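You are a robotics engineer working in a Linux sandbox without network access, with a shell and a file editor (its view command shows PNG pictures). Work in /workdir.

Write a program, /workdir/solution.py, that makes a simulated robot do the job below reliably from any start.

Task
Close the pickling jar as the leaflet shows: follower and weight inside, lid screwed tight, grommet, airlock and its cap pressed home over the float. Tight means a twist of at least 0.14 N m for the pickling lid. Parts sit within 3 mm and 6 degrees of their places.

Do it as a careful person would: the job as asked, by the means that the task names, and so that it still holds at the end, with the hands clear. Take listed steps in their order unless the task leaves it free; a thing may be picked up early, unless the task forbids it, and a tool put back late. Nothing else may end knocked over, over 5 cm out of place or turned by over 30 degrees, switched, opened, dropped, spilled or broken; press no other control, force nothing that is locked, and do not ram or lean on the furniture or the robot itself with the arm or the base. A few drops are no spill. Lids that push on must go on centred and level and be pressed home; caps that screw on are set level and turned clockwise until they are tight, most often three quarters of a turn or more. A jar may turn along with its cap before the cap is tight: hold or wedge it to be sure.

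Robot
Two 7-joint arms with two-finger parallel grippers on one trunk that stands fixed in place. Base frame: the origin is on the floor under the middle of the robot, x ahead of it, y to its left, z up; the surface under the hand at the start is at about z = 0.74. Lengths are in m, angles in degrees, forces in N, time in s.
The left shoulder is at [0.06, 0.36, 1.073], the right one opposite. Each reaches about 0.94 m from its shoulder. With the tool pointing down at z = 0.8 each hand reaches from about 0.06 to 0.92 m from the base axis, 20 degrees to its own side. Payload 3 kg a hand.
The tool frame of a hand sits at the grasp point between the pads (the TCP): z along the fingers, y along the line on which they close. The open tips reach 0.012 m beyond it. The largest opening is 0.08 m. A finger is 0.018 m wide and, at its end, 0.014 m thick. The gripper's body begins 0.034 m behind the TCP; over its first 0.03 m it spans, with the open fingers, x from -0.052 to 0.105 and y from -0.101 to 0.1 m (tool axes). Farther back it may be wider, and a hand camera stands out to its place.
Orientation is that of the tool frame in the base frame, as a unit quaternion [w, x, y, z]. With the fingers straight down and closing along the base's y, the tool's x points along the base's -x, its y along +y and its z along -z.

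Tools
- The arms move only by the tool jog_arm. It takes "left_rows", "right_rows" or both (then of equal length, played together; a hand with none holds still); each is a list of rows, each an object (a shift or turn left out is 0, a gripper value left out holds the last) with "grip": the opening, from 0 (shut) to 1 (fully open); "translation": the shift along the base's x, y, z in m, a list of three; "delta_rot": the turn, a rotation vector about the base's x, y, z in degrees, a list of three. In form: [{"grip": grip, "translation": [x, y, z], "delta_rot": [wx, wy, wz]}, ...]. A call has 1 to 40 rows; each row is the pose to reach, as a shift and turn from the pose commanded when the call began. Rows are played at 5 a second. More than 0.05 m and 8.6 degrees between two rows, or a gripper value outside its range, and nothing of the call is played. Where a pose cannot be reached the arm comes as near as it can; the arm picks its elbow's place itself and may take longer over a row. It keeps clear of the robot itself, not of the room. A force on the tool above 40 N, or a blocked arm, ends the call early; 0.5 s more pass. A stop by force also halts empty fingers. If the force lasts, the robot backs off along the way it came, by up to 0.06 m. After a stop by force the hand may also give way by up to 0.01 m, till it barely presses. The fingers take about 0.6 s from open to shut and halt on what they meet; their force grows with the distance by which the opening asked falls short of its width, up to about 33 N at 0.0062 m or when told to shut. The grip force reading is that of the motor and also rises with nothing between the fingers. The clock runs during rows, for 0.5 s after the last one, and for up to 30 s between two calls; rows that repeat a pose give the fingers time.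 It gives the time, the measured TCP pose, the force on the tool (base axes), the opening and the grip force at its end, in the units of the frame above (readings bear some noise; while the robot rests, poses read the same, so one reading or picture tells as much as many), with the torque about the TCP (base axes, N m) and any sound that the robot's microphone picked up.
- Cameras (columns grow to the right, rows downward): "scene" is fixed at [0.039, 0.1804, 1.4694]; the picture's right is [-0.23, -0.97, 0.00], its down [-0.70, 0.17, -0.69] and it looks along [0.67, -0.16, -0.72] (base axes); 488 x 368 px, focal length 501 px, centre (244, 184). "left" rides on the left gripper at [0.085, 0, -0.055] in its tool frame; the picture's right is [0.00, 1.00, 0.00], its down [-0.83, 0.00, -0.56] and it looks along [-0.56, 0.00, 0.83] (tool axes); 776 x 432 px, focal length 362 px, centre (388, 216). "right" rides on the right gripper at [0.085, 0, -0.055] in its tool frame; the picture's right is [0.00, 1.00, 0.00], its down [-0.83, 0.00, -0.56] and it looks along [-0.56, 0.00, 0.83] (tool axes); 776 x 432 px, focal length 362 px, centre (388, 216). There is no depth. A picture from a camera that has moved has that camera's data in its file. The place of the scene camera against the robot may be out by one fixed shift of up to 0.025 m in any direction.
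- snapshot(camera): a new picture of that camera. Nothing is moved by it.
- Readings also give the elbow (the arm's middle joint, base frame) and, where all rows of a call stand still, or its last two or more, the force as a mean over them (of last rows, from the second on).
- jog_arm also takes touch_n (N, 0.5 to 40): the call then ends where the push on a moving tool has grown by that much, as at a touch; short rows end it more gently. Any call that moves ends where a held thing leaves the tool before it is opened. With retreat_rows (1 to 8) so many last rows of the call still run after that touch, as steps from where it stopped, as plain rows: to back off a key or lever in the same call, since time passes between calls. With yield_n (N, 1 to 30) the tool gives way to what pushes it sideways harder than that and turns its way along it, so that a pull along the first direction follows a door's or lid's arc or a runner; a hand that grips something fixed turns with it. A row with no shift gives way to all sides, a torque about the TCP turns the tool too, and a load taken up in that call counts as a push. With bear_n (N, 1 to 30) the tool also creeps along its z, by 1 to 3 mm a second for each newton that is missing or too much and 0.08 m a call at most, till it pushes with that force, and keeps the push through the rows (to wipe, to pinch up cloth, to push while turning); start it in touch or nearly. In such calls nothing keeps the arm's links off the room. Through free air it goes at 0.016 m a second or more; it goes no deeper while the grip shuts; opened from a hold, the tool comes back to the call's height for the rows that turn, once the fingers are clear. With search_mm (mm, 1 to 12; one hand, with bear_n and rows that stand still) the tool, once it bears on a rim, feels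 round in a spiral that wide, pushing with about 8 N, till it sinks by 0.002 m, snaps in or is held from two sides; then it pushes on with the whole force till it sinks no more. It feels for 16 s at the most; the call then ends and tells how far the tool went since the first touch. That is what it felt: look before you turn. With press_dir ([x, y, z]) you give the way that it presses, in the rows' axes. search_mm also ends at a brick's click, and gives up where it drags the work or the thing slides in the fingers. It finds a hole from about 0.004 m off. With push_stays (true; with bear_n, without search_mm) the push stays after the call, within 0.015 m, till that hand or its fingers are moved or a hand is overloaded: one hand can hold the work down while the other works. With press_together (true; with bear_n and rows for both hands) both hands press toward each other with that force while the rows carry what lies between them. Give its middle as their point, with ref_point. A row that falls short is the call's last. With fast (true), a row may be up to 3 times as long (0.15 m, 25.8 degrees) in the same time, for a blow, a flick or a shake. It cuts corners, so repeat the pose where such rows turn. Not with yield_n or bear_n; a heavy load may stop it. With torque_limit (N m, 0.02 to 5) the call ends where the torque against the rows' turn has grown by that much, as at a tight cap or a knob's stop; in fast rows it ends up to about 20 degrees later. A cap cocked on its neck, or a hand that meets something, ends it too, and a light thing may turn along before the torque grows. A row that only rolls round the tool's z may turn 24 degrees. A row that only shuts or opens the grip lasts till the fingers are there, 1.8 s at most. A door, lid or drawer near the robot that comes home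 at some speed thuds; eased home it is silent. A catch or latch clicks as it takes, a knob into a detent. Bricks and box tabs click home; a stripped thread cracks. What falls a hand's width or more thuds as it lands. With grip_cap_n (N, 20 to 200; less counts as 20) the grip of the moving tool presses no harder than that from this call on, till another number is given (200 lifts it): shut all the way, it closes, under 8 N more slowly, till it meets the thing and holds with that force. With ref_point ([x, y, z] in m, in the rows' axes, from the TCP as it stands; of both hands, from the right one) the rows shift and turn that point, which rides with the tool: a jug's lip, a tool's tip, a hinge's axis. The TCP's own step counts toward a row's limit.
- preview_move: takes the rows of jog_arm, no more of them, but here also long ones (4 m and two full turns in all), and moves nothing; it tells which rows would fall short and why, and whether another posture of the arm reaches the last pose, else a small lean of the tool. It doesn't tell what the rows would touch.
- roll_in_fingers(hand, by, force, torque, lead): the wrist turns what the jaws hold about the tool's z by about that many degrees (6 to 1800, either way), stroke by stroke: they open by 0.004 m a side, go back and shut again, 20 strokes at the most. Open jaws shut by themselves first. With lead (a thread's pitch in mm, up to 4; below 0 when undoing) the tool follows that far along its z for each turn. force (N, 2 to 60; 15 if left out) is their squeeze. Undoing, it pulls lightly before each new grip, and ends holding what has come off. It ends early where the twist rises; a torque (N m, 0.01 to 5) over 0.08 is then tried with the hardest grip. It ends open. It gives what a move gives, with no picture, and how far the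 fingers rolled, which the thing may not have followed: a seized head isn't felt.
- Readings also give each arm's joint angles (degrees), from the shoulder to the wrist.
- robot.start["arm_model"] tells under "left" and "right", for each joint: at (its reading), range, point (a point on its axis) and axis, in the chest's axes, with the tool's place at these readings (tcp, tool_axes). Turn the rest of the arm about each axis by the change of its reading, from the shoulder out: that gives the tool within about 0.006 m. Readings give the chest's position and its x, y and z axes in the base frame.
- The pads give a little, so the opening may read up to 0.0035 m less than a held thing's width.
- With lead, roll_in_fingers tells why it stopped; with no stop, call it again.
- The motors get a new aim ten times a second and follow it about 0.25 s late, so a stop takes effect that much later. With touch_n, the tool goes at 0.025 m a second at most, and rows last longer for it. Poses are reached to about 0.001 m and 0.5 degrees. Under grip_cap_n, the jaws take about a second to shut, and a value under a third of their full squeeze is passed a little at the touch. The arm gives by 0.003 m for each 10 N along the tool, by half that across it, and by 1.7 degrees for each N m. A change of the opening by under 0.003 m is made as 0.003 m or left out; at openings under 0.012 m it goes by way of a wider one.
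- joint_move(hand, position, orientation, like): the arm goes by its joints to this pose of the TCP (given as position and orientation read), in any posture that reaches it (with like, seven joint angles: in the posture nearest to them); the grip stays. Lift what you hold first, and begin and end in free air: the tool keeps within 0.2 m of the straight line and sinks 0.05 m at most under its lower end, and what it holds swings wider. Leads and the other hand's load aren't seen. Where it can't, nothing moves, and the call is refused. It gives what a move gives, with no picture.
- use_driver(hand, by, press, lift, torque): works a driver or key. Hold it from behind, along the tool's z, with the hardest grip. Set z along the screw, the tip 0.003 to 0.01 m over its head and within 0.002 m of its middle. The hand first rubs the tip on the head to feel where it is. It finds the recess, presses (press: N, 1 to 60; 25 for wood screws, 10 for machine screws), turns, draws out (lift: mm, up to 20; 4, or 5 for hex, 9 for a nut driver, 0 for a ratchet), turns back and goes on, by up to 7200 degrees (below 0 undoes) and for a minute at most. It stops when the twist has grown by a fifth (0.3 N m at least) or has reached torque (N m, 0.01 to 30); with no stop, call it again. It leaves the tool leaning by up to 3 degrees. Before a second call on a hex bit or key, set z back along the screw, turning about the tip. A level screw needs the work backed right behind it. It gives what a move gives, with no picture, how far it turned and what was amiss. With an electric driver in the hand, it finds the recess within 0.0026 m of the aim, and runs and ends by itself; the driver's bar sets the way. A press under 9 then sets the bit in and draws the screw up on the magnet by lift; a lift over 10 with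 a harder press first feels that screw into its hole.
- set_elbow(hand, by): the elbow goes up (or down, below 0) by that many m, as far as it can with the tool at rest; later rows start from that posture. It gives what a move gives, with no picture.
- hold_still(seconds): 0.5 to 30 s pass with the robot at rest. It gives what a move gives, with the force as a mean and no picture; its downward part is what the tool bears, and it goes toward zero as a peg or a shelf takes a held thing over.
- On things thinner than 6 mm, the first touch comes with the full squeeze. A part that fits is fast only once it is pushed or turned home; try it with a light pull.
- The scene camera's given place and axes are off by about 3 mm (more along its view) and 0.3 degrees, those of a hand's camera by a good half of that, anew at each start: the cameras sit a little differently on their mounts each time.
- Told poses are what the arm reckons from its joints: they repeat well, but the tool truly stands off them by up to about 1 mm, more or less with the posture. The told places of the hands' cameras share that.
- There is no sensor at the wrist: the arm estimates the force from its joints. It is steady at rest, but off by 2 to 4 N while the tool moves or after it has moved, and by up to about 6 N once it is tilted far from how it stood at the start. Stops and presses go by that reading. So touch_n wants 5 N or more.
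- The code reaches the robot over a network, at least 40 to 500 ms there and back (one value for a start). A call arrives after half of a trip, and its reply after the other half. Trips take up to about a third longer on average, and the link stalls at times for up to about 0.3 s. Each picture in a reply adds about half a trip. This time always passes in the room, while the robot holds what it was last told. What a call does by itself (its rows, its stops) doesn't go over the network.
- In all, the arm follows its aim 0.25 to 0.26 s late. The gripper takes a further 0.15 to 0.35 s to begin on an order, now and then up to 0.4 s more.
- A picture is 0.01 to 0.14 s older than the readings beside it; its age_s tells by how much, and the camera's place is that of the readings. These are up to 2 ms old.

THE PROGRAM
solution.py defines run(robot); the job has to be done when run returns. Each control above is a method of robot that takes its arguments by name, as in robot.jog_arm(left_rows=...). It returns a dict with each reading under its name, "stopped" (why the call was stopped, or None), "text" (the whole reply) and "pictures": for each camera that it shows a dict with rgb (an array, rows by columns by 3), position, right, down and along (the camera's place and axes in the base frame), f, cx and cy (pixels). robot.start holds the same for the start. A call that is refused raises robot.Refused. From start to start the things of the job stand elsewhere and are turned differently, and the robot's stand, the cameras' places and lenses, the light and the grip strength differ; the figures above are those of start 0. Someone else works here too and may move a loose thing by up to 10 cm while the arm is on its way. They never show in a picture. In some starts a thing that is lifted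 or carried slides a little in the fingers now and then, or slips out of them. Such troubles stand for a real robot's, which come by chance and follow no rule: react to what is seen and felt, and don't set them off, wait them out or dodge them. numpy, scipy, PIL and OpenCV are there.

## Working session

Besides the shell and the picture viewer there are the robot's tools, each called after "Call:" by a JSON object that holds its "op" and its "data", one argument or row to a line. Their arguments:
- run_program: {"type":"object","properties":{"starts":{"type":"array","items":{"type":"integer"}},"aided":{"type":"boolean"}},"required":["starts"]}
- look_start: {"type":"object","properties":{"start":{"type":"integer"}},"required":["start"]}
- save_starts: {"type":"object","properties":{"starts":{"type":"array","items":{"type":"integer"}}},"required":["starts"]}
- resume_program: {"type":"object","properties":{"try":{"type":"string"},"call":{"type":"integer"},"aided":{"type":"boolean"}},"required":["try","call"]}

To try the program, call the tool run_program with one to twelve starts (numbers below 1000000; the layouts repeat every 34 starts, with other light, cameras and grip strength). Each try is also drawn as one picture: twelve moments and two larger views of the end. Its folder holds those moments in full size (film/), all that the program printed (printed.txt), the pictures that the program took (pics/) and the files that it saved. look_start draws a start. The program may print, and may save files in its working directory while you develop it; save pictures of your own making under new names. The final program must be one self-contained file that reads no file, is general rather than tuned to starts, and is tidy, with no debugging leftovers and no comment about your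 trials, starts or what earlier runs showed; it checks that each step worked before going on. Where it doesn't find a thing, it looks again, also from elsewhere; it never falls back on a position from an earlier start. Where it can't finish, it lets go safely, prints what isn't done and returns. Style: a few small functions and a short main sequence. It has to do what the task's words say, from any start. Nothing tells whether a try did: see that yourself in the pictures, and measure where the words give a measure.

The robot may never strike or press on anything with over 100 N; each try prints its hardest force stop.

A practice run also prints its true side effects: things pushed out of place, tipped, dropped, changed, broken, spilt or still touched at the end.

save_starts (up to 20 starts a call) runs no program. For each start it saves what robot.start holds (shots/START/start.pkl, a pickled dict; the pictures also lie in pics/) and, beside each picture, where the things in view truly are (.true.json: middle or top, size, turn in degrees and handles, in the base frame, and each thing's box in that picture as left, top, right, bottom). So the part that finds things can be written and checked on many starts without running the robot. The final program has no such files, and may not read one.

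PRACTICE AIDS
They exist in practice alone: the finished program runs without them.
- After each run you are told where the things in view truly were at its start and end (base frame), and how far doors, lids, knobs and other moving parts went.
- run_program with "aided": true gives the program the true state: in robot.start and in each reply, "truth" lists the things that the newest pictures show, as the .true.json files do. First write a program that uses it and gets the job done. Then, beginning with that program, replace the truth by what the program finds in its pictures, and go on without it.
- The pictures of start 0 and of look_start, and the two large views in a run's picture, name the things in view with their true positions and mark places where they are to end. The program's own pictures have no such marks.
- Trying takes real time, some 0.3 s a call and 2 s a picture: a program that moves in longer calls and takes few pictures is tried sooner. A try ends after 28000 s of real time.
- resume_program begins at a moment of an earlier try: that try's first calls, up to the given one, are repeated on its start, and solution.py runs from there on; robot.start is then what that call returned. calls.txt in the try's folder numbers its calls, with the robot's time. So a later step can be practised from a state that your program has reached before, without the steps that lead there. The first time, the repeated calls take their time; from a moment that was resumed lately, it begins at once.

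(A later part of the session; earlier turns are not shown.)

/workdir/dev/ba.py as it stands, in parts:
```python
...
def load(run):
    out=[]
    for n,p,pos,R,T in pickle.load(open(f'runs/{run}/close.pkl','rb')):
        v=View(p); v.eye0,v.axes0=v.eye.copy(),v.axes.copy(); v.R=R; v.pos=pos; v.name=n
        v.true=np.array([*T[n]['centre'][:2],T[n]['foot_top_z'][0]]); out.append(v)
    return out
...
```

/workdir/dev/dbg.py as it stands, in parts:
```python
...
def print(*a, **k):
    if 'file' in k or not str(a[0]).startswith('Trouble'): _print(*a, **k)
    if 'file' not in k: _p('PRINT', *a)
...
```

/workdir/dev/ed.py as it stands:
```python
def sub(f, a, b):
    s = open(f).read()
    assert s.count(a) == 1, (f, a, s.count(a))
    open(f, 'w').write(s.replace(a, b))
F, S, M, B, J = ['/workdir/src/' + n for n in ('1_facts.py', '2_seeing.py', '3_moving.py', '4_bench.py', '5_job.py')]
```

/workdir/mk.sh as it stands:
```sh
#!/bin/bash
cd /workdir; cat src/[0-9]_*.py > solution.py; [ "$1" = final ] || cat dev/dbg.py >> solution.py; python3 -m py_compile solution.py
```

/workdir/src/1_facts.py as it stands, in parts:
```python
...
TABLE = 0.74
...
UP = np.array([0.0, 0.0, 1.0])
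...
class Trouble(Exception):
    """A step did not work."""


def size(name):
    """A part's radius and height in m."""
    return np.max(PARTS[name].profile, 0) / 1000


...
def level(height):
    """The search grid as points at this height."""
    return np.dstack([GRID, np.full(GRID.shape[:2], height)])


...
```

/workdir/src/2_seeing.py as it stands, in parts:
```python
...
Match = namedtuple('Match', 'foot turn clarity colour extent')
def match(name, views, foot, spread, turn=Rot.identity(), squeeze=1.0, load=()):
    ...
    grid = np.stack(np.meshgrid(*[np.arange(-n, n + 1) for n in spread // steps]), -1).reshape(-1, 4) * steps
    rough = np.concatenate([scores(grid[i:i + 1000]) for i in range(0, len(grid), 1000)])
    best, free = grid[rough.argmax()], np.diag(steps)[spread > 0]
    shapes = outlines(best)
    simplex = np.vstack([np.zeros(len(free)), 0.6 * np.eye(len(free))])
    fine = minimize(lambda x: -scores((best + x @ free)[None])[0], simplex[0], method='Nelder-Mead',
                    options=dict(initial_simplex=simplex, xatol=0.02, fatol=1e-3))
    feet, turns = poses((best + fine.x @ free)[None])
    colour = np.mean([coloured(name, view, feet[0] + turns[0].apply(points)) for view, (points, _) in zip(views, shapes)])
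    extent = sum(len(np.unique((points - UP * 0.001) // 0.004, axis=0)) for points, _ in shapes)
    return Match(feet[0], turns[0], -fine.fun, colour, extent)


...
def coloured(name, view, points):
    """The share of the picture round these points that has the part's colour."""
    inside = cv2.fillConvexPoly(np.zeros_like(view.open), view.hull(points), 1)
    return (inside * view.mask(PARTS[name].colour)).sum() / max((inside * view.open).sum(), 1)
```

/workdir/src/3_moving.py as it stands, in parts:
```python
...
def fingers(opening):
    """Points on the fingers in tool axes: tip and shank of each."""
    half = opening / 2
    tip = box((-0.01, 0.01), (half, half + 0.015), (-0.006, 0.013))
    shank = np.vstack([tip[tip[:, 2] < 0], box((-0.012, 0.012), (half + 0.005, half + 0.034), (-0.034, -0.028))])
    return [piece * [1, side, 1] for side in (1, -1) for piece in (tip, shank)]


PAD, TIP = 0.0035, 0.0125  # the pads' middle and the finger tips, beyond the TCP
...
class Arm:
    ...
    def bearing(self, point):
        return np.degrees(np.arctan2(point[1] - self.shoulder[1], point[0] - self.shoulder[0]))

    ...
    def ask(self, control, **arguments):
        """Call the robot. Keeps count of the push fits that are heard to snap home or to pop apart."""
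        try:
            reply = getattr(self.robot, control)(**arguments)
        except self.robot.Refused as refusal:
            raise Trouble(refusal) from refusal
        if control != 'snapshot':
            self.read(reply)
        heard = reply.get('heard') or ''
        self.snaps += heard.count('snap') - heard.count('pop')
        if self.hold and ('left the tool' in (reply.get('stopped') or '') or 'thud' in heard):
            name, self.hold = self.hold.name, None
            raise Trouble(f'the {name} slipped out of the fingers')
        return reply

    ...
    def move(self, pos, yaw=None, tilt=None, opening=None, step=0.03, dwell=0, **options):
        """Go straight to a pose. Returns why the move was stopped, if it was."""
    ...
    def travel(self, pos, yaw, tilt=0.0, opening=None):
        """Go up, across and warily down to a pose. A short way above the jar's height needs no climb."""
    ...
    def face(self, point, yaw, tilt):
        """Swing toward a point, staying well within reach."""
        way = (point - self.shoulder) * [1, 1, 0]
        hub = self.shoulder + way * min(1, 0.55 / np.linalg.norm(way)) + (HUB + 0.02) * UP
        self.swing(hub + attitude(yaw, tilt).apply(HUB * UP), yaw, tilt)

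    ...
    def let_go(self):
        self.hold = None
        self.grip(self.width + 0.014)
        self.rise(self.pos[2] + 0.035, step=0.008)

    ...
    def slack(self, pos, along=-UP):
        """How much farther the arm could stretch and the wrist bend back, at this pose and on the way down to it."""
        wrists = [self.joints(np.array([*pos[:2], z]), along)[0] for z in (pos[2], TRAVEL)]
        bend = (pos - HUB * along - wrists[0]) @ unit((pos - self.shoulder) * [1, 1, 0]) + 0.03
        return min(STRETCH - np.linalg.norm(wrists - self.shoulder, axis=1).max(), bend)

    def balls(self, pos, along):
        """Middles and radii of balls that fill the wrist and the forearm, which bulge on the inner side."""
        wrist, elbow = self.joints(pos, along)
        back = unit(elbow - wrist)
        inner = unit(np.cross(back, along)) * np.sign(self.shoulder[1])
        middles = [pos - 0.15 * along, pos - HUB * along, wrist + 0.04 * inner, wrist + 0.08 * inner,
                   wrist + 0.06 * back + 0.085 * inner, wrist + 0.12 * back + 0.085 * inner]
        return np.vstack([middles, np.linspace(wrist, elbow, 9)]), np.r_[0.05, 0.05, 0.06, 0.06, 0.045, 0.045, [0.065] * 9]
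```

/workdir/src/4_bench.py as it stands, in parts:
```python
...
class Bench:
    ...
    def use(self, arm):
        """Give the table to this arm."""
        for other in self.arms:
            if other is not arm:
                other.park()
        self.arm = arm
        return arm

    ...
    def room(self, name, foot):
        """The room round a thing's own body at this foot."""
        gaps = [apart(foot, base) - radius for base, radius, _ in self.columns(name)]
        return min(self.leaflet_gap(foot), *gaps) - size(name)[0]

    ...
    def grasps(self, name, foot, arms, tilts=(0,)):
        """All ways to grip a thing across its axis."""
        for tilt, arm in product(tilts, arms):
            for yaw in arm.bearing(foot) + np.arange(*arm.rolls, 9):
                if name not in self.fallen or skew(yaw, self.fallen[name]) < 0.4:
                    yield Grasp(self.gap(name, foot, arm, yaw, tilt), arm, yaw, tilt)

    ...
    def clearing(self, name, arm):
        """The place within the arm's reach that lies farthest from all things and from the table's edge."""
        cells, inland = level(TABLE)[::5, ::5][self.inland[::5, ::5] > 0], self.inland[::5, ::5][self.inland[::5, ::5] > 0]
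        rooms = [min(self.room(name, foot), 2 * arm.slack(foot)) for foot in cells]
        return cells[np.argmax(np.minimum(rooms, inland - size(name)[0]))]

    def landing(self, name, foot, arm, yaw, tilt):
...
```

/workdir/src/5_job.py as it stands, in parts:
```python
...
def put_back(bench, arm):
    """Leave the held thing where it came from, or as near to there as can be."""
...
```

```bash
cd /workdir; cat src/5_job.py
```

```text
# ---------------------------------------------------------------- taking and leaving

def hover(bench, name, foot, grasp):
    """Bring the open hand over a thing."""
    gap, arm, yaw, tilt = grasp
    if gap < 0:
        raise Trouble(f'no hand can get at the {name}')
    bench.use(arm).face(foot, yaw, tilt)
    arm.travel(grasp_point(name, foot, yaw, tilt) + 0.05 * UP, yaw, tilt, opening_for(name))


def seize(name, foot, grasp):
    """Come down on a thing and grip it."""
    _, arm, yaw, tilt = grasp
    width = PARTS[name].grip[0] / 1000
    if not arm.lower(grasp_point(name, foot, yaw, tilt), yaw, tilt):
        raise Trouble(f'the fingers did not get down to the {name}')
    arm.grip(width - 0.003 if name == 'grommet' else 0, 200 if name in ('jar', 'lid') else 20)
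    if abs(arm.width - width) > 0.006:
        raise Trouble(f'the fingers missed the {name}')


def take(bench, name, grasp):
    """Look at the thing from close by, grip it and lift it a little."""
    arm, bench.handled = grasp.arm, name
    hover(bench, name, bench.feet[name], grasp)
    if not bench.locate(name, [arm.look()], bench.feet[name]):
        raise Trouble(f'the {name} is not where it was')
    foot = bench.feet[name]
    seize(name, foot, grasp)
    arm.hold = Hold(name, arm.turn.inv().apply(foot - arm.pos), grasp.tilt, foot)
    arm.rise(arm.pos[2] + 0.015, step=0.008)


def check_hold(arm, view):
    """Measure how the part sits in the fingers now. False if it can't be made out."""
    name, offset, tilt, _ = arm.hold
    upright = arm.turn * attitude(0, tilt).inv()
    soft = name == 'grommet'
    squeeze = min((1000 * arm.width + 0.8) / PARTS[name].grip[0], 1) if soft else 1
    seen = clearest((match(name, [view], arm.pos + arm.turn.apply(offset), (play, 1.5, 8, 9), upright, squeeze)
                     for play in ((0, 6) if soft else (6,))), margin=0.25)
    if seen.clarity < 0.4 and seen.colour < 0.05:
        arm.hold = None
        raise Trouble(f'the {name} is no longer in the fingers')
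    if seen.clarity > 0.5:
        lean = (upright.inv() * seen.turn).as_rotvec(degrees=True)[1]
        arm.hold = arm.hold._replace(offset=arm.turn.inv().apply(seen.foot - arm.pos), tilt=tilt - lean)
    return seen.clarity > 0.5


def feel_in(arm, place, yaw, depth):
    """Lower the held thing till it touches; if that is on the rim of its hole, feel round. True if it went in."""
    def on_rim():
        return arm.pos[2] - arm.placing(place, yaw)[0][2] > max(RIM * depth, 0.005)

    if arm.lower(*arm.placing(place + (depth + 0.003) * UP, yaw)):
        arm.move(*arm.placing(place - 0.002 * UP, yaw), step=0.002, touch_n=6)
    if on_rim():
        arm.jog([{}] * 3, bear_n=8, search_mm=3, press_dir=list(-UP))
    return not on_rim()


def set_down(bench, arm, foot, yaw):
    name = arm.hold.name
    if name == 'jar':
        arm.move(*arm.placing(foot + 0.015 * UP, yaw), step=0.008, touch_n=15)
    else:
        arm.face(foot, *arm.placing(foot, yaw)[1:])
        arm.travel(*arm.placing(foot + 0.04 * UP, yaw))
        check_hold(arm, arm.look())
    if not feel_in(arm, foot, yaw, BLOCK_HEIGHT - BLOCK_FLOOR if name == 'airlock' else 0):
        raise Trouble(f'the {name} does not come down to rest')
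    arm.let_go()
    bench.feet[name] = foot


def put_back(bench, arm):
    """Leave the held thing where it came from, or as near to there as can be."""
    name, _, _, origin = arm.hold
    pos, _, tilt = arm.placing(0 * UP, 0)
    lift = UP * (pos[2] - grasp_point(name, 0 * UP, 0, tilt)[2] + ROOM)
    for foot in bench.places(name, origin):
        yaw = bench.landing(name, foot + lift, arm, arm.bearing(foot) + arm.sideways, tilt)
        if yaw is not None:
            return set_down(bench, bench.use(arm), foot, yaw)
    raise Trouble(f'there is no free place for the {name}')


def shift(bench, name, grasp, foot, yaw):
    take(bench, name, grasp)
    set_down(bench, grasp.arm, foot, yaw)


def clear_way(bench):
    """Move things till an upright hand can use each of them when its turn comes."""
    for _ in range(8):
        plans = (bench.plan_shift(name, room) for name in ORDER if name in bench.feet for room in (0.014, 0.008))
        plan = next(filter(None, plans), None)
        if not plan:
            break
        shift(bench, *plan)


# ---------------------------------------------------------------- setting things right

def look_round(bench, name, middle):
    """Pictures of a part from up to four sides, each from as low as there is room."""
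    arm, views = max(bench.arms, key=lambda arm: arm.slack(middle) + 0.03 * arm.calibrated), []
    for yaw in arm.bearing(middle) + np.linspace(*arm.rolls, 4):
        for tilt, height in product(TILTS, np.arange(0, 0.2, 0.02)):
            if bench.gap(name, middle + UP * (height + 0.04), arm, yaw, tilt) > 2 * ROOM:
                hover(bench, name, middle + UP * height, Grasp(0, arm, yaw, tilt))
                views.append(arm.look())
                break
    return views


def inspect(bench, name, overview):
    """Look closely at a part. Returns how it lies, unless it stands on the table or over its seat."""
    views = look_round(bench, name, bench.seek(name, overview))
    views += overview if len(views) < 2 else []
    seen = match_fallen(name, views, bench.seek(name, views))
    if seen.clarity < 0.4 or seen.colour < 0.2:
        raise Trouble(f'the {name} is not to be found')
    bench.feet.pop(name, None)
    lean = np.degrees(np.arccos(np.clip(seen.turn.apply(UP)[2], -1, 1)))
    height = seen.foot[2] - underside(name, lean) - TABLE
    if lean < 1 and height < 0.009:
        bench.feet[name] = resting(name, seen.foot)
    elif lean > 1 or name != ORDER[len(bench.stack)] or apart(seen.foot, bench.feet['jar']) > 0.007:
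        return seen._replace(foot=seen.foot - UP * height * (height < 0.006))
    return None


def stand_up(bench, name, seen):
    """Grip a fallen part and tip it as far toward upright as the hand can; if it is hemmed in, make room instead."""
    def upright(grasp):
        x, _, z = attitude(grasp.yaw, grasp.tilt).inv().apply(axis)
        return np.degrees(np.arctan2(x, -z))

    def merit(grasp):
        left = max(upright(grasp) - 55, -25 - upright(grasp), 0) + 0.05 * abs(grasp.tilt)
        return min(grasp.gap, ROOM), 200 * min(grasp.gap, 0.03) - left - 200 * skew(grasp.yaw, axis) ** 2

    axis = seen.turn.apply(UP)
    pad = seen.foot + 0.7 * size(name)[1] * axis
    floor = bench.floor(name, pad)
    foot = np.array([*pad[:2], max(pad[2], floor + 0.011) - PARTS[name].grip[1] / 1000])
    scene = bench.imagine(feet={**bench.feet, name: foot}, fallen={name: axis})
    if floor == TABLE and (plan := scene.plan_shift(name, 0.014) or scene.plan_shift(name, 0.008)):
        return shift(bench, *plan)
    grasp = max(scene.grasps(name, foot, bench.arms, (*TILTS, -25)), key=merit)
    if axis[2] < -0.9:  # held toward the side that will rise, it can be tipped farther
        foot += attitude(grasp.yaw).apply([np.clip(grasp.gap, 0, 0.006), 0, 0])
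    arm, bench.handled = grasp.arm, name
    hover(bench, name, foot, grasp)
    seize(name, foot, grasp)
    offset = arm.turn.inv().apply(seen.foot - arm.pos) * [1, 0, 1]
    arm.hold = Hold(name, offset, upright(grasp), bench.clearing(name, arm))
    put_back(bench, arm)


def recover(bench):
    """Get the hands free, look at everything anew, and stand up the part last handled if it has fallen."""
    name = bench.handled
    if not bench.arm.hold:
        bench.arm.let_go()
    for _ in range(8):
        views = bench.survey()
        holder = next((arm for arm in bench.arms if arm.hold), None)
        if holder:
            put_back(bench, holder)
        elif name not in (None, *bench.stack) and (seen := inspect(bench, name, views)):
            stand_up(bench, name, seen)
        else:
            return
    raise Trouble(f'the {name} does not stay upright')


# ---------------------------------------------------------------- working over the jar

def view_jar(bench, arm, name, roll):
    """A picture of the jar from a little to its side, high enough for this part to pass under the hand."""
    jar = bench.feet['jar']
    yaw, above = arm.bearing(jar) + roll, bench.seat(name) + UP * (entry(name) + size(name)[1] + 0.035)
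    aside = above - attitude(yaw).apply([0.025, 0, 0])
    bench.use(arm).travel(aside if arm.slack(aside) > 0 else above, yaw, opening=None if arm.hold else 0.08)
    view = arm.look()
    if not bench.locate('jar', [view], jar):
        raise Trouble('the jar is not where it was')
    return view


def calibrate(bench, arm, name):
    """Find out once how the camera sits on its hand, by looking at the jar from four sides."""
    if arm.calibrated:
        return
    rows, values = [], []
    for roll in np.linspace(*arm.rolls, 4):
        view = view_jar(bench, arm, name, roll)
        rows.extend(np.c_[-arm.turn.as_matrix(), np.eye(3)[:, :2]])
        values.extend(match('jar', [view], bench.feet['jar'], (4, 4, 3, 0), load=bench.loads()[0]).foot - UP * TABLE)
    solution = np.linalg.lstsq(rows, values, rcond=None)[0]
    if abs(rows @ solution - values).max() > 0.003:
        raise Trouble('the views of the jar disagree')
    arm.correction, arm.calibrated = solution[:3], True
    bench.feet['jar'] = resting('jar', solution[3:])


def line_up(bench, arm, name):
    """Measure the held part and its place in one picture. Returns the place."""
    view, base = view_jar(bench, arm, name, arm.sideways), PARTS[name].base
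    if not check_hold(arm, view):
        raise Trouble(f'the {name} has shifted in the fingers')
    seen = match(base, [view], bench.seat(base), (4, 4, 0, 0))
    if seen.clarity < 0.5:
        raise Trouble(f'the {base} is not to be seen')
    return seen.foot + bench.seat(name) - bench.seat(base)


def drop_in(arm, place, yaw, depth):
    """Lower the held part till the finger tips are just over the rim round it. True if nothing was in its way."""
    pos, yaw, tilt = arm.placing(place, yaw)
    return arm.lower(np.array([*pos[:2], place[2] + depth + TIP + 0.002]), yaw, tilt, approach=0.024)


def put_on(bench, name):
    """Fetch a part, bring it into its place as far as the fingers can follow, and let it go."""
    grasp = bench.best_grasp(name, bench.builders())
    arm = grasp.arm
    take(bench, name, grasp)
    for _ in range(3):
        place = line_up(bench, arm, name)
        if (feel_in if name in FASTENING else drop_in)(arm, place, arm.yaw, entry(name)):
            del bench.feet[name]
            return arm.let_go()
        arm.rise(arm.pos[2] + 0.03, step=0.008)
    raise Trouble(f'the {name} does not go in')


def find_on_jar(bench, arm, name):
    """The foot of a part that was left on the jar, from two sides."""
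    views = [view_jar(bench, arm, name, roll) for roll in (0, arm.sideways)]
    seen = match(name, views, bench.seat(name) + entry(name) / 2 * UP, (7, 7, 500 * entry(name) + 3, 0))
    if seen.clarity < 0.5 or seen.colour < 0.3:
        raise Trouble(f'the {name} is not to be seen')
    return seen.foot


def felt_twist(arm):
    """The twist that the fingers hold: what the wrist's reading loses when they open."""
    held = arm.twist
    arm.grip(0.08)
    return held - arm.twist


def screw(bench, arm, name, foot):
    """One clockwise stroke, bearing down to hold the jar. True once the lid takes a firm twist step after step."""
    first, *yaws = arm.bearing(foot) + np.arange(arm.rolls[1], arm.rolls[0], -15)
    pos, loose = grasp_point(name, foot, first, 0), 360 * (foot[2] - bench.seat(name)[2] - 0.0007) / PITCH
    twists = []
    arm.travel(pos + 0.03 * UP, first, opening=0.08)
    if not arm.lower(pos, first, 0):
        raise Trouble('the fingers did not get down to the lid')
    for yaw in yaws:
        if arm.width > 0.07:
            arm.grip(0)
        arm.go(arm.pos, yaw, 0, dwell=3, bear_n=25)
        if first - yaw > loose:
            twists.append(felt_twist(arm))
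        if sum(twists[-3:]) > 0.6:
            break
    arm.let_go()
    return sum(twists[-3:]) > 0.6


def press(bench, arm, name, foot):
    """Push on the part with the finger tips, a little harder each time. True once it has snapped home."""
    top, yaw, snaps = foot + UP * (size(name)[1] + TIP), arm.yaw, PUSH_FITS.index(name) + 1
    arm.travel(top + 0.025 * UP, yaw, opening=0.02 if name == 'airlock' else 0)
    if arm.lower(top + 0.004 * UP, yaw, 0):
        arm.move(top - 0.012 * UP, yaw, 0, step=0.002, touch_n=6)
    way = 0.12 * unit((arm.shoulder - top) * [1, 1, 0]) - UP  # a loaded hand gives outward
    for depth in np.arange(0.005, 0.024, 0.002):
        if bench.snaps() >= snaps or arm.jog([{'translation': list(t * depth * way)} for t in (0.5, 1, 1, 0.5, 0)]):
            break
    arm.rise(arm.pos[2] + 0.035, step=0.008)
    return bench.snaps() >= snaps


FASTENING = dict(lid=screw, grommet=press, airlock=press, cap=press)


def secure(bench, name):
    """Look at a part on the jar and work on it till it is down in its seat and fast."""
    fast, bench.handled = name not in FASTENING, name
    for _ in range(7):
        arm = bench.builders()[0]
        foot = find_on_jar(bench, arm, name)
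        proud = foot[2] - bench.seat(name)[2]
        if fast and proud < 0.003:
            return
        if name in FASTENING and proud < RIM * entry(name):
            fast = FASTENING[name](bench, arm, name, foot)
        else:
            bench.feet[name] = foot
            put_on(bench, name)
    raise Trouble(f'the {name} does not go home')


# ---------------------------------------------------------------- the job

def install(bench, name):
    """Get one part into its place, starting afresh after any trouble. True if it is there."""
    for attempt in range(6):
        try:
            if attempt or not bench.feet:
                recover(bench)
            for arm in bench.reaching(ROOM):
                calibrate(bench, arm, name)
            clear_way(bench)
            for arm in reversed(bench.builders()):
                calibrate(bench, arm, name)
            if name in bench.feet:
                put_on(bench, name)
            secure(bench, name)
            bench.stack.append(name)
            return True
        except Trouble as trouble:
            print(f'Trouble with the {name}: {trouble}')
    return False


def withdraw(bench):
    """Put down what is held and take the hands away."""
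    for arm in bench.arms:
        try:
            if arm.hold:
                put_back(bench, arm)
            elif arm is bench.arm:
                arm.let_go()
            arm.park()
        except Trouble as trouble:
            print(f'The {arm.side} hand is not clear: {trouble}')


def run(robot):
    bench = Bench(robot)
    done = all(install(bench, name) for name in ORDER[1:])
    withdraw(bench)
    print('The jar is closed.' if done else 'Not done: ' + ', '.join(ORDER[len(bench.stack):]))
```

```bash
cd /workdir; ls runs | sed 's/_start.*//' | sort | uniq -c | awk '{printf "%s:%s ", $2, $1}'; echo; cat dev/dbg.py; cat dev/sum.sh; cat dev/ys.sh; grep -l "slipped\|no longer" runs/*/printed.txt
```

```text
002:1 004:1 005:3 006:3 007:1 008:1 009:1 010:1 011:1 012:1 013:3 014:5 015:1 016:1 017:6 018:1 019:1 020:1 021:1 022:1 023:1 024:1 025:1 026:1 027:1 028:1 029:1 030:1 031:1 032:1 033:4 034:1 035:1 036:1 037:12 038:8 039:12 040:12 041:2 042:12 043:1 044:1 045:1 046:1 047:1 048:12 


# ======== development wrapper ========
import pickle as _pickle, time as _time, traceback as _tb
_LOG = open('log.txt', 'w'); _T = {}; _N = [0]; _PIC = []
_NAMES = dict(jar='pickling jar', follower='pickle follower', weight='pickling weight', lid='pickling lid', grommet='rubber grommet', airlock='airlock', float='airlock float', cap='airlock cap', block='drying block')
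def _p(*a): print(*a, file=_LOG, flush=True)
def _upd(o):
    for t in o.get('truth', []):
        for k, n in _NAMES.items():
            if t['name'] == n: _T[k] = t
class _Robot:
    def __init__(s, r): s._r, s.start, s.Refused = r, r.start, r.Refused; _upd(r.start)
    def __getattr__(s, f):
        def call(**k):
            o = getattr(s._r, f)(**k); _N[0] += 1; _upd(o)
            extra = [l for l in o['text'].split('\n') if not l.startswith(('clock', 'left_', 'right_', 'chest', 'stops so far')) and 'joints allow' not in l]
            if f == 'snapshot': _p(f'#{_N[0]} snap', o.get('heard') or ''); return o
            if f == 'hold_still' and not extra: return o
            side = 'right' if 'right_rows' in k or k.get('hand') == 'right' else 'left'
            g = lambda key: o[f'{side}_{key}']
            m = Rot.from_quat(np.roll(g('orientation'), -1)).as_matrix()
            opts = {a: b for a, b in k.items() if 'rows' not in a} if f != 'joint_move' else 'SWING'
            _p(f'#{_N[0]} {o["clock"]:.1f} {side[0]} {g("position")} yaw {np.degrees(np.arctan2(-m[0,1], m[1,1])):.1f} tilt {np.degrees(np.arcsin(m[2,0])):.1f},{np.degrees(np.arcsin(m[2,1])):.1f} F {g("force")} Tz {g("wrist_torque")[2]} w {g("width")} g {g("grasp_force")} E {np.round(g("elbow"), 2).tolist()} J {np.round(g("joint angles")).astype(int).tolist()}', opts or '', *[e[:260] for e in extra])
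            return o
        return call
def _wrap(name, show=None):
    f = globals().get(name)
    if f is None: return
    def g(*a, **k):
        if not show: _p('>>', name, *[x for x in a if isinstance(x, str)], *[f'gap {x.gap*1000:.0f} {x.arm.side} yaw {x.yaw:.0f} tilt {x.tilt}' for x in a if isinstance(x, Grasp)])
        try: r = f(*a, **k)
        except Trouble as t:
            if not getattr(t, 'seen', 0): _p('!! TROUBLE', name, t); t.seen = 1
            raise
        if show: show(r, *a, **k)
        return r
    globals()[name] = g
    for k, v in FASTENING.items():
        if v is f: FASTENING[k] = g
def _match(r, name, views, foot, spread, turn=Rot.identity(), squeeze=1, load=()):
    if _QUIET[0]: return
    t = _T.get(name); tr = ''
    if t: tr = f" | truth err {np.round((r.foot + r.turn.apply(UP * size(name)[1] / 2) - t['centre']) * 1000, 1)} tilt {t['tilt']}"
    _p(f'     match {name}{"+%s@%s" % load[-1] if load else ""} x{len(views)} s{spread[0]} {np.round(r.foot, 4)} d {np.round(turn.inv().apply(r.foot - foot) * 1000, 1)} lean {(turn.inv() * r.turn).as_rotvec(degrees=True)[1]:.1f} clar {r.clarity:.2f} col {r.colour:.2f}{tr}')
_wrap('match', _match)
_seek = Bench.seek
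def _seek2(b, name, views):
    r = _seek(b, name, views); _p(f'     seek {name} x{len(views)} {np.round(r, 3)} truth', _T.get(name)); return r
Bench.seek = _seek2
_QUIET = [0]
_mf = match_fallen
def match_fallen(name, views, middle):
    _QUIET[0] = 1; r = _mf(name, views, middle); _QUIET[0] = 0
    _p('     fallen', np.round(r.turn.as_euler('YZY', degrees=True) if 0 else r.turn.apply(UP), 2)); _match(r, name, views, middle, (0,), r.turn); return r
_wrap('find_leaflet', lambda r, *a: _p('     leaflet', r))
for _f in 'install calibrate take set_down put_back line_up drop_in feel_in put_on find_on_jar screw press recover withdraw look_round stand_up inspect shift'.split(): _wrap(_f)
_wrap('felt_twist', lambda r, arm: _p(f'     twist {r:.2f} jar', _T.get('jar', {}).get('yaw'), 'lid', _T.get('lid', {}).get('yaw')))
_wrap('calibrate', lambda r, b, arm, name: _p('     correction', np.round(arm.correction * 1000, 2)))
_print = print
def print(*a, **k):
    if 'file' in k or not str(a[0]).startswith('Trouble'): _print(*a, **k)
    if 'file' not in k: _p('PRINT', *a)
_run = run
def run(robot):
    try: _run(_Robot(robot))
    except Exception as e: _p(_tb.format_exc()); _print('CRASH', repr(e)); raise SystemExit(1) from None
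    _p('END', {k: (t['centre'], t['tilt']) for k, t in _T.items()})
#!/bin/bash
for r in runs/$1_*; do echo "$r: $(grep -h '^!!' $r/log.txt | cut -c12-70 | uniq -c | tr -s ' ' | tr '\n' ';')"; echo "   heard: $(grep -oE '^#[0-9]+|heard: (snap|pop|thud|click|crack)[a-z, ]{0,6}' $r/log.txt | grep -B1 heard | grep -v '^--' | tr '\n' ' ' | sed 's/heard: //g') | twists $(grep -h '  twist' $r/log.txt | awk '{printf "%s ", $2}') | searches $(grep -c search_mm $r/log.txt)"; grep -h "hardest" $r/log.txt | tail -1 | grep -oE "hardest.*"; done
#!/bin/bash
for r in "$@"; do echo "#### $r"; grep -E "^>> (take|set_down|put_back|stand_up|shift|put_on|install|recover|press|screw)|====|TIPPED|TRUTH|SKIP|NO PLACE|^!!|seek|fallen \[|match \w+ x[0-9] s0 |heard|out of reach|stopped in" $r/log.txt | grep -v "match grommet x1 s0" | sed -E "s/\{'name': '[a-z ]+', 'centre': (\[[^]]*\]).*'tilt': ([0-9]+).*/\1 tilt \2/; s/ F \[.*out of reach.*/ OUT OF REACH/; s/ F \[.*heard/ heard/; s/ F \[.*stopped in row [0-9]+ \([a-z ]+\): (.{0,30}).*/ STOP \1/; s/ +/ /g; s/ d \[[^]]*\] lean [-0-9.]+//" | uniq | cut -c1-150; done
runs/037_start0/printed.txt
runs/037_start8/printed.txt
```

```bash
cd /workdir; cat dev/x32.py; cat dev/mkx.sh; grep -l preview_move dev/*.py; ls runs/048_start4; grep -h "preview" runs/*/printed.txt | head -5
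```

```text
def flipped(name, seen):
    return seen._replace(foot=seen.foot + seen.turn.apply(UP * size(name)[1]), turn=seen.turn * Rot.from_euler('y', 180, degrees=True))


def run(robot):
    """Experiment: turn a part over or lay it down with the program's own moves, then have it set right."""
    bench = Bench(robot)
    recover(bench)
    for arm in bench.reaching(ROOM): calibrate(bench, arm, 'follower')
    k = int(round(robot.start['truth'][0]['centre'][0] * 1000))
    for name, passes in [(('lid', 'cap', 'float')[k % 3], 2), (('follower', 'weight', 'grommet')[k // 3 % 3], 1)]:
        try:
            _p('==== CASE', name, passes)
            if name in ('follower', 'grommet'):
                grasp = bench.best_grasp(name, bench.arms, (-20, -12, 0))
                take(bench, name, grasp)
                grasp.arm.hold = grasp.arm.hold._replace(tilt=grasp.tilt + 85, origin=bench.clearing(name, grasp.arm))
                h = grasp.arm.hold; real = h._replace(tilt=grasp.tilt)
                foot = h.origin; arm = grasp.arm
                yaw = bench.landing(name, foot + 0.01 * UP, arm, arm.bearing(foot) + arm.sideways, 55)
                if yaw is None: arm.hold = real; put_back(bench, arm); _p('SKIP'); continue
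                arm.hold = real
                pos = foot + UP * (underside(name, real.tilt - 55) + 0.002) - attitude(yaw, 55).apply(real.offset)
                arm.face(foot, yaw, 55); arm.travel(pos + 0.03 * UP, yaw, 55); arm.lower(pos, yaw, 55); arm.let_go()
            else:
                stand_up(bench, name, flipped(name, Match(bench.feet.pop(name), Rot.identity(), 1, 1, 1)))
            if passes == 2:
                seen = inspect(bench, name, bench.survey())
                if seen and abs(seen.turn.apply(UP)[2]) < 0.5: stand_up(bench, name, flipped(name, seen))
            _p('==== TIPPED')
            bench.handled = name
            recover(bench)
            _p('==== RESULT', name, _T.get(name))
        except Trouble as t:
            _p('==== FAILED', name, t, _T.get(name))
            try:
                recover(bench); _p('==== RESULT', name, _T.get(name))
            except Trouble: break
#!/bin/bash
# usage: mkx.sh experiment.py  -> solution.py = src + experiment (redefines run) + logger
cd /workdir; cat src/[0-9]_*.py > solution.py
python3 - >> solution.py <<'P'
import pickle
s=pickle.load(open('/workdir/shots/3/start.pkl','rb'))
print('_MODEL =', repr(s['arm_model']))
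P
cat "$1" dev/dbg.py >> solution.py; python3 -m py_compile solution.py
dev/e4.py
calls.txt
film
film.png
log.txt
pics
printed.txt
solution.py
```

```bash
cd /workdir; for r in runs/03[7-9]_* runs/04[0-3]_*; do n=$(grep -c "slipped\|no longer" $r/log.txt); if [ $n -gt 0 ]; then echo "## $r"; grep -E "^!!.*(slipped|no longer)|fallen \[" $r/log.txt | cut -c1-120 | uniq | head -8; fi; done; cat dev/e4.py | head -40
```

```text
## runs/037_start0
!! TROUBLE set_down the cap slipped out of the fingers
## runs/037_start8
!! TROUBLE set_down the jar slipped out of the fingers
!! TROUBLE line_up the weight slipped out of the fingers
## runs/038_start0
!! TROUBLE line_up the lid slipped out of the fingers
## runs/038_start13
!! TROUBLE line_up the grommet slipped out of the fingers
## runs/039_start16
!! TROUBLE line_up the lid slipped out of the fingers
## runs/039_start24
!! TROUBLE line_up the lid slipped out of the fingers
## runs/039_start7
!! TROUBLE line_up the follower slipped out of the fingers
## runs/040_start23
!! TROUBLE line_up the weight slipped out of the fingers
## runs/040_start33
!! TROUBLE feel_in the grommet slipped out of the fingers
## runs/041_start17
     fallen [-0.5  -0.87  0.  ]
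     fallen [0. 0. 1.]
     fallen [ 0.  0. -1.]
     fallen [0.78 0.21 0.59]
     fallen [0. 0. 1.]
     fallen [-0.84  0.   -0.54]
     fallen [0.71 0.71 0.  ]
     fallen [ 0.  0. -1.]
## runs/041_start7
     fallen [0. 0. 1.]
## runs/042_start29
     fallen [0. 0. 1.]
!! TROUBLE feel_in the grommet slipped out of the fingers
     fallen [0. 1. 0.]
## runs/042_start33
!! TROUBLE set_down the weight slipped out of the fingers
def run(robot):
    L = Arm(robot, 'left'); Rr = Arm(robot, 'right')
    o = robot.preview_move(left_rows=[dict(translation=[0.6, 0, 0])]); print(o)
    Rr.go([0.30, -0.33, 1.3])
    def info(a):
        o = a.last; s = a.side
        p = np.array(o[s + '_position']); sh = np.array([0.06, 0.36 if s == 'left' else -0.36, 1.073])
        z = rot_of(o[s + '_orientation']).apply([0, 0, 1]); c = p - 0.207 * z
        u = sh - c; u -= z * (u @ z); u /= np.linalg.norm(u)
        print('    horiz %.4f wrist %.4f' % (np.linalg.norm((p - sh)[:2]), np.linalg.norm(c + 0.088 * u - sh)), o[s + '_joint angles'], o[s + '_elbow'], np.round(z, 3), [v for k, v in o.items() if 'allow' in k])
    L.go([0.6, 0.15, 0.98]); info(L)
    for d in [(0.002, 0, 0), (0.001, 0, 0), (0.0005, 0, 0), (-0.0005, 0, 0), (0, 0.0005, 0), (0, -0.001, 0), (0, 0, 0.001), (0, 0, 0)]:
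        L.go(L.p + d)
    for x in [0.75, 0.79, 0.81, 0.82, 0.83, 0.85]:
        L.go([x, 0.15, 0.95]); info(L)
    print(L.last['text'])
    L.go([0.75, 0.15, 0.95], pose_R(0, -30)); info(L)
    for x in [0.86, 0.89, 0.91, 0.92, 0.93, 0.95]:
        L.go([x, 0.15, 0.95]); info(L)
    L.go([0.6, 0.15, 0.98], pose_R(0, 0)); info(L)
    for y in [60, 90, 110, 130, 0, -90, -180, -215, -235, -120, 0]:
        L.go(R=pose_R(y)); info(L)
    L.go([0.35, 0.4, 1.25])
    Rr.go([0.6, -0.05, 1.05]); info(Rr)
    for y in [90, 180, 220, 240, 120, 0, -70, -90, -110, 0]:
        Rr.go(R=pose_R(y)); info(Rr)
```

```bash
cd /workdir; grep -rh -m1 "short" runs/00*/printed.txt | cut -c1-600 | head -3; dev/ys.sh runs/048_start31 | head -40; grep -E "^#" runs/048_start31/log.txt | grep -n "stopped\|out of reach" | cut -c1-420 | head -8
```

```text
{'stopped': None, 'text': 'left hand would fall short: row 1 (row 1: the arm is stretched; short by 0.409 m and 0.0 degrees; no clear posture reaches the last pose from here)', 'left hand would fall short': 'row 1 (row 1: the arm is stretched; short by 0.409 m and 0.0 degrees; no clear posture reaches the last pose from here)', 'truth': [{'name': 'pickling jar', 'centre': [0.468, -0.047, 0.81], 'size': [0.084, 0.084, 0.14], 'yaw': -26.0, 'tilt': 0, 'foot_top_z': [0.74, 0.88]}, {'name': 'pickle follower', 'centre': [0.843, -0.197, 0.755], 'size': [0.044, 0.044, 0.03], 'yaw': 7.0, 'tilt': 0, 'fo
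#### runs/048_start31
>> recover
==== CASE lid 2
>> stand_up lid
>> put_back
>> set_down
#62 150.4 l [0.7547, 0.007, 0.9922] yaw 143.9 tilt 70.5,0.2 OUT OF REACH
!! TROUBLE set_down the left hand did not get to its place
==== FAILED lid the left hand did not get to its place [0.76, 0.004, 0.986] tilt 95
>> recover
>> put_back
>> set_down
#79 194.4 l [0.755, 0.0077, 0.9927] yaw 144.2 tilt 70.1,0.2 OUT OF REACH
!! TROUBLE set_down the left hand did not get to its place
50:#62 150.4 l [0.7547, 0.007, 0.9922] yaw 143.9 tilt 70.5,0.2 F [-0.5, 1.0, -0.3] Tz -0.02 w 0.0603 g 32.1 E [0.34, 0.33, 1.23] J [-5, 49, 39, 105, -3, -33, -209] {'touch_n': 15} left hand out of reach, approached as far as the arm can: row 3 (row 3: joint 6, 7 at its end (1 is at the shoulder); short by 0.02 m and 1.0 degrees)
63:#79 194.4 l [0.755, 0.0077, 0.9927] yaw 144.2 tilt 70.1,0.2 F [-0.1, -0.3, 2.1] Tz 0.06 w 0.0605 g 32.1 E [0.34, 0.33, 1.23] J [-5, 49, 39, 105, -2, -33, -209] {'touch_n': 15} left hand out of reach, approached as far as the arm can: row 3 (row 3: joint 6, 7 at its end (1 is at the shoulder); short by 0.02 m and 1.0 degrees)
```

```bash
cd /workdir; dev/ys.sh runs/048_start6 | head -30; grep -E "^#" runs/048_start6/log.txt | grep -n "stopped\|out of reach\|other arm" | cut -c1-460 | head -6; echo; dev/ys.sh runs/048_start7 | tail -22;  echo; grep -E "^#" runs/048_start1/log.txt | grep -n "stopped\|out of reach\|other arm" | cut -c1-460 | head -6
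```

```text
#### runs/048_start6
>> recover
==== CASE cap 2
>> stand_up cap
>> put_back
>> set_down
#60 131.6 l [0.361, -0.1678, 1.0348] yaw -159.8 tilt 61.0,0.0 OUT OF REACH
#61 132.6 l [0.3609, -0.1678, 1.0348] yaw -159.7 tilt 61.0,0.1 OUT OF REACH
!! TROUBLE set_down the left hand did not get to its place
==== FAILED cap the left hand did not get to its place [0.37, -0.164, 1.023] tilt 90
>> recover
>> put_back
>> set_down
#76 162.5 l [0.3592, -0.1691, 1.0334] yaw -159.6 tilt 61.0,0.1 OUT OF REACH
#77 163.4 l [0.3597, -0.1687, 1.0333] yaw -159.6 tilt 61.0,0.0 OUT OF REACH
!! TROUBLE set_down the left hand did not get to its place
48:#60 131.6 l [0.361, -0.1678, 1.0348] yaw -159.8 tilt 61.0,0.0 F [-0.7, 1.1, -0.6] Tz -0.14 w 0.0398 g 18.6 E [0.13, 0.2, 1.35] J [56, 19, 22, 109, -68, 82, -52]  left hand out of reach, approached as far as the arm can: row 9 (row 9: the arm would meet the other arm; short by 0.007 m and 0.0 degrees)
49:#61 132.6 l [0.3609, -0.1678, 1.0348] yaw -159.7 tilt 61.0,0.1 F [-0.6, 1.0, -0.5] Tz -0.09 w 0.0398 g 18.2 E [0.13, 0.2, 1.35] J [56, 19, 22, 109, -68, 82, -52] {'touch_n': 15} left hand out of reach, approached as far as the arm can: row 1 (row 1: the arm would meet the other arm; short by 0.019 m and 0.0 degrees)
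60:#76 162.5 l [0.3592, -0.1691, 1.0334] yaw -159.6 tilt 61.0,0.1 F [-1.4, -0.4, -1.1] Tz 0.04 w 0.0395 g 17.1 E [0.12, 0.19, 1.35] J [66, 19, 11, 109, -66, 80, -53]  left hand out of reach, approached as far as the arm can: row 9 (row 9: the arm would meet the other arm; short by 0.006 m and 0.0 degrees)
61:#77 163.4 l [0.3597, -0.1687, 1.0333] yaw -159.6 tilt 61.0,0.0 F [-1.7, -0.5, -1.6] Tz 0.05 w 0.0395 g 17.5 E [0.12, 0.19, 1.35] J [66, 19, 11, 109, -66, 80, -53] {'touch_n': 15} left hand out of reach, approached as far as the arm can: row 1 (row 1: the arm would meet the other arm; short by 0.019 m and 0.0 degrees)

>> stand_up cap
>> put_back
>> set_down
#135 299.4 l [0.3571, -0.0376, 0.7575] yaw -142.9 tilt 51.5,-0.2 STOP the force on the tool changed 
==== TIPPED
>> recover
 seek cap x4 [ 0.363 -0.035 0.75 ] truth [0.363, -0.035, 0.746] tilt 0
 fallen [0. 0. 1.]
 match cap x4 s0 [ 0.3637 -0.0352 0.7401] clar 1.40 col 0.89 | truth err [ 0.7 -0.2 0.4] tilt 0
==== RESULT cap [0.363, -0.035, 0.746] tilt 0
==== CASE grommet 1
>> take grommet gap 41 left yaw -5 tilt 0
!! TROUBLE take the grommet is not where it was
==== FAILED grommet the grommet is not where it was [0.354, 0.128, 0.75] tilt 54
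>> recover
 seek grommet x4 [0.354 0.13 0.75 ] truth [0.354, 0.128, 0.75] tilt 54
 fallen [-0.4 0.7 0.59]
 match grommet x4 s0 [0.3571 0.122 0.7461] clar 0.97 col 0.88 | truth err [-0.6 0.3 1.4] tilt 54
>> stand_up grommet
>> put_back
>> set_down
!! TROUBLE set_down the grommet is no longer in the fingers

98:#119 279.9 r [0.7351, -0.1095, 0.7785] yaw -60.9 tilt 62.6,0.2 F [-0.8, -2.7, 0.5] Tz -0.42 w 0.0415 g 16.4 E [0.38, -0.32, 1.05] J [10, 79, -8, 42, 62, 95, 51] {'touch_n': 7} the right wrist leant on something, up to 12 N stopped in row 2 (right hand): the arm was blocked; the commanded pose is now the measured one
159:#189 482.2 r [0.7331, -0.1211, 0.7689] yaw -61.9 tilt 60.1,-0.3 F [-2.1, -0.9, 1.3] Tz -0.39 w 0.043 g 16.6 E [0.38, -0.31, 1.07] J [11, 76, -10, 48, 63, 93, 48] {'touch_n': 6} stopped in row 3 (right hand): the force on the tool changed by as much as was asked; the commanded pose now lies on the row's line, as far along as the tool got
```

```bash
cd /workdir; cp -r src src_048; PYTHONPATH=dev python3 - <<'E'
from ed import *
sub(F,'''    """A step did not work."""
''','''    """A step did not work."""


class Refusal(Trouble):
    """The robot did not take an order."""
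''')
sub(M,"raise Trouble(refusal) from refusal","raise Refusal(refusal) from refusal")
sub(M,'''        except Trouble:
            stopped = self.move(pos, yaw, tilt)''','''        except Refusal:
            stopped = self.move(pos, yaw, tilt)''')
sub(M,'''        return np.vstack([middles, np.linspace(wrist, elbow, 9)]), np.r_[0.05, 0.05, 0.06, 0.06, 0.045, 0.045, [0.065] * 9]''',
'''        radii = np.r_[0.05, 0.05, 0.06, 0.06, 0.045, 0.045, [0.065] * 9]
        return np.vstack([middles, np.linspace(wrist, elbow, 9)]), radii''')
sub(S,'''    colour = np.mean([coloured(name, view, feet[0] + turns[0].apply(points)) for view, (points, _) in zip(views, shapes)])
    extent = sum(len(np.unique((points - UP * 0.001) // 0.004, axis=0)) for points, _ in shapes)
    return Match(feet[0], turns[0], -fine.fun, colour, extent)''',
'''    colours = [coloured(name, view, feet[0] + turns[0].apply(points)) for view, (points, _) in zip(views, shapes)]
    extent = sum(len(np.unique((points - UP * 0.001) // 0.004, axis=0)) for points, _ in shapes)
    return Match(feet[0], turns[0], -fine.fun, np.mean(colours), extent)''')
sub(B,'''        """The place within the arm's reach that lies farthest from all things and from the table's edge."""
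        cells, inland = level(TABLE)[::5, ::5][self.inland[::5, ::5] > 0], self.inland[::5, ::5][self.inland[::5, ::5] > 0]
        rooms = [min(self.room(name, foot), 2 * arm.slack(foot)) for foot in cells]
        return cells[np.argmax(np.minimum(rooms, inland - size(name)[0]))]
''','''        """The place ahead of the arm that lies farthest from all things and from the table's edge."""
        cells, inland = level(TABLE)[::5, ::5].reshape(-1, 3), self.inland[::5, ::5].ravel()
        rooms = [min(self.room(name, foot), 2 * arm.slack(foot)) if inside and abs(arm.bearing(foot)) < 45 else -1
                 for foot, inside in zip(cells, inland)]
        return cells[np.argmax(np.minimum(rooms, inland - size(name)[0]))]
''')
sub(B,'''            for yaw in arm.bearing(foot) + np.arange(*arm.rolls, 9):
''','''            rolls = arm.rolls if abs(tilt) < 45 else arm.sideways + np.array([-36, 37])  # the wrist's limits
            for yaw in arm.bearing(foot) + np.arange(*rolls, 9):
''')
sub(J,"if seen.clarity < 0.4 or seen.colour < 0.2:","if seen.clarity < 0.3 or seen.colour < 0.2:")
sub(J,'''def withdraw(bench):
    """Put down what is held and take the hands away."""
    for arm in bench.arms:
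        try:
            if arm.hold:
                put_back(bench, arm)
''','''def lay_down(bench, arm):
    """Leave the held thing on a free stretch of table, however it sits in the fingers."""
    foot = bench.clearing(arm.hold.name, arm)
    yaw = arm.bearing(foot)
    bench.use(arm).face(foot, yaw, 0)
    arm.travel(foot + UP * (size(arm.hold.name).sum() + TIP), yaw)
    arm.move(foot + UP * TIP, step=0.005, touch_n=6)
    arm.let_go()


def withdraw(bench):
    """Put down what is held and take the hands away."""
    for arm in bench.arms:
        try:
            if arm.hold:
                lay_down(bench, arm)
''')
E
awk 'length>120{print FILENAME": "FNR}' src/*.py; ./mk.sh; cat dev/plan.py | head -40; python3 - <<'E'
import pickle
s=pickle.load(open('/workdir/shots/3/start.pkl','rb'))
print(s['arm_model']['left']['range'], s['arm_model']['right']['range'])
E
```

```text
from lib import *
def make(s):
    T=layout(s); b=Bench(Fake(s))
    b.feet={n:resting(n,T[n]['centre']) for n in ORDER}
    b.block=resting('block',T['airlock']['centre'])
    a=np.radians(T['leaflet']['yaw']+270); f=np.array([np.cos(a),np.sin(a)])
    b.leaflet=(np.array(T['leaflet']['centre'][:2])+0.096*f,f)
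    xs=[p[0] for p in b.feet.values()]; ys=[p[1] for p in b.feet.values()]
    b.inland=np.minimum(GRID[...,0]-(min(xs)-0.05),(max(ys)+0.05)-GRID[...,1])
    return b
def sim(b, disturb=None):
    out=[]; ok=True
    for k,name in enumerate(ORDER[1:]):
        if disturb and disturb[0]==k: out.append(disturb[1](b))
        for _ in range(8):
            plan=next(filter(None,(b.plan_shift(n,r) for n in ORDER if n in b.feet for r in (0.014,0.008))),None)
            if not plan: break
            n,g,foot,yaw=plan
            out.append(f'<{n} {apart(foot,b.feet[n])*1000:.0f}mm {g.arm.side[0]} t{g.tilt} g{g.gap*1000:.0f} dy{yaw-g.yaw:.0f}>')
            b.feet[n]=foot; b.arm=g.arm
        try: g=b.best_grasp(name,b.builders())
        except Trouble: out.append('NO BUILDER'); return False,out
        g.arm.calibrated=True; b.arm=g.arm
        out.append(f'{name[:3]} {g.arm.side[0]}{g.gap*1000:.0f}'+('!!' if g.gap<0 else '!' if g.gap<ROOM else ''))
        ok&=g.gap>0
        del b.feet[name]; b.stack.append(name)
    return ok,out
if __name__=='__main__':
    for s in map(int,sys.argv[1:]):
        t=time.time(); ok,out=sim(make(s)); print(s,'ok ' if ok else 'BAD',f'{time.time()-t:.0f}s',' '.join(out),flush=True)
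[[-164.0, 164.0], [-99.0, 99.0], [-164.0, 164.0], [6.0, 174.0], [-164.0, 164.0], [-33.0, 179.0], [-209.0, 119.0]] [[-164.0, 164.0], [-99.0, 99.0], [-164.0, 164.0], [6.0, 174.0], [-164.0, 164.0], [-33.0, 179.0], [-209.0, 119.0]]
```

```bash
cd /workdir/dev; (python3 plan.py $(seq 0 16) > /tmp/p1.txt 2>&1 &) ; python3 plan.py $(seq 17 33) > /tmp/p2.txt 2>&1; sleep 15; cat /tmp/p1.txt /tmp/p2.txt | cut -c1-220
```

```text
0 ok  8s <follower 96mm r t30 g16 dy-19> <cap 35mm r t0 g29 dy-3> fol r18 wei r24 lid r30 gro r37 air r28 flo r33 cap r15
1 ok  1s <lid 57mm l t-12 g22 dy-49> fol l22 wei r22 lid r16 gro r17 air r28 flo r42 cap r26
2 ok  1s <weight 29mm l t-12 g22 dy-28> fol l44 wei l18 lid l22 gro l34 air l28 flo l20 cap l35
3 ok  7s <lid 66mm l t-20 g10 dy-45> <float 19mm l t30 g17 dy-1> fol l45 wei l37 lid l15 gro l13 air l28 flo r16 cap r26
4 ok  2s <follower 53mm l t-20 g38 dy17> fol l18 wei l17 lid l28 gro l30 air l28 flo l24 cap l48
5 ok  0s fol l27 wei r39 lid r49 gro r16 air r28 flo r46 cap r38
6 ok  0s fol l52 wei r36 lid r19 gro r18 air r28 flo r30 cap r41
7 ok  0s fol l34 wei l35 lid l49 gro l48 air l28 flo l47 cap l48
8 ok  10s <jar 46mm r t-12 g25 dy1> <follower 167mm l t-20 g16 dy85> fol r14 wei r47 lid r32 gro r16 air r28 flo r66 cap r44
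9 ok  1s <weight 43mm l t-20 g21 dy15> fol l19 wei r15 lid l41 gro l21 air l22 flo r16 cap r20
10 ok  5s <follower 124mm l t-20 g29 dy1> fol r16 wei r24 lid r12 gro r36 air r28 flo r37 cap r13
11 ok  5s <weight 31mm l t-12 g28 dy7> <float 38mm l t30 g16 dy-245> fol l32 wei r16 lid r17 gro l20 air l14 flo l14 cap l34
12 ok  0s fol l14 wei l32 lid r39 gro r4! air r28 flo r24 cap r48
13 ok  35s <jar 63mm l t-12 g24 dy-4> <follower 101mm r t38 g9 dy-55> <float 156mm r t0 g18 dy-212> fol r16 wei r20 lid r32 gro r48 air r20 flo r14 cap r48
14 ok  3s <cap 43mm l t0 g31 dy8> fol r47 wei l36 lid l28 gro l5 air l28 flo l17 cap l12
15 ok  0s fol l42 wei l6 lid l12 gro l20 air l25 flo l56 cap l48
16 ok  0s fol r32 wei l17 lid l49 gro l14 air l28 flo l27 cap l45
17 ok  0s fol l29 wei l31 lid l17 gro l38 air l28 flo l28 cap l46
18 ok  1s <follower 47mm l t-12 g18 dy27> fol l16 wei r14 lid r49 gro r31 air r28 flo l66 cap l36
19 ok  0s fol l29 wei l40 lid r23 gro r17 air r28 flo r59 cap r44
20 ok  17s <jar 46mm l t0 g109 dy-1> <weight 93mm l t30 g12 dy99> fol l34 wei l15 lid l5 gro l44 air l9 flo l15 cap l33
21 ok  0s fol l18 wei l37 lid l17 gro l42 air l28 flo l66 cap l48
22 ok  2s <follower 22mm l t-12 g31 dy-0> <lid 51mm l t-12 g17 dy-55> fol l25 wei l38 lid l18 gro l23 air l28 flo l8 cap l34
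23 ok  0s fol l44 wei l23 lid l39 gro l21 air l28 flo l29 cap l24
24 ok  13s <grommet 16mm l t-12 g12 dy26> <float 18mm l t-12 g15 dy10> <float 67mm l t-12 g17 dy-72> fol r7 wei r25 lid r39 gro r16 air r28 flo l17 cap l48
25 ok  4s <follower 23mm l t-20 g22 dy-1> <float 25mm l t20 g15 dy-11> fol r15 wei r28 lid l22 gro l5! air l28 flo r15 cap r37
26 ok  1s fol l25 wei l43 lid r32 gro r39 air r28 flo r66 cap r15
27 ok  3s <lid 66mm l t-20 g17 dy-28> fol r31 wei r34 lid l18 gro l26 air l28 flo l65 cap l31
28 ok  7s <jar 38mm l t0 g70 dy3> <follower 60mm r t-20 g14 dy71> fol r15 wei r38 lid l7 gro l38 air l28 flo l46 cap l39
29 ok  20s <follower 189mm l t38 g13 dy-0> <lid 30mm l t0 g16 dy-56> fol r16 wei r32 lid r16 gro r13 air r28 flo r7 cap r41
30 ok  6s <weight 91mm l t-20 g12 dy-21> fol r29 wei r16 lid r41 gro r20 air r28 flo r66 cap r21
31 ok  3s <follower 33mm r t-12 g21 dy0> <lid 26mm r t-12 g38 dy-1> <float 35mm r t-12 g17 dy17> fol r19 wei r30 lid r21 gro r16 air r28 flo r16 cap r39
32 ok  7s fol l36 <lid 62mm l t-20 g10 dy-34> wei r16 lid l15 gro r36 air r28 flo r17 cap r37
33 ok  20s <weight 155mm r t-12 g5 dy-7> <grommet 9mm r t12 g8 dy-0> fol r32 wei l17 lid l33 gro r14 air r28 flo r66 cap r33
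```

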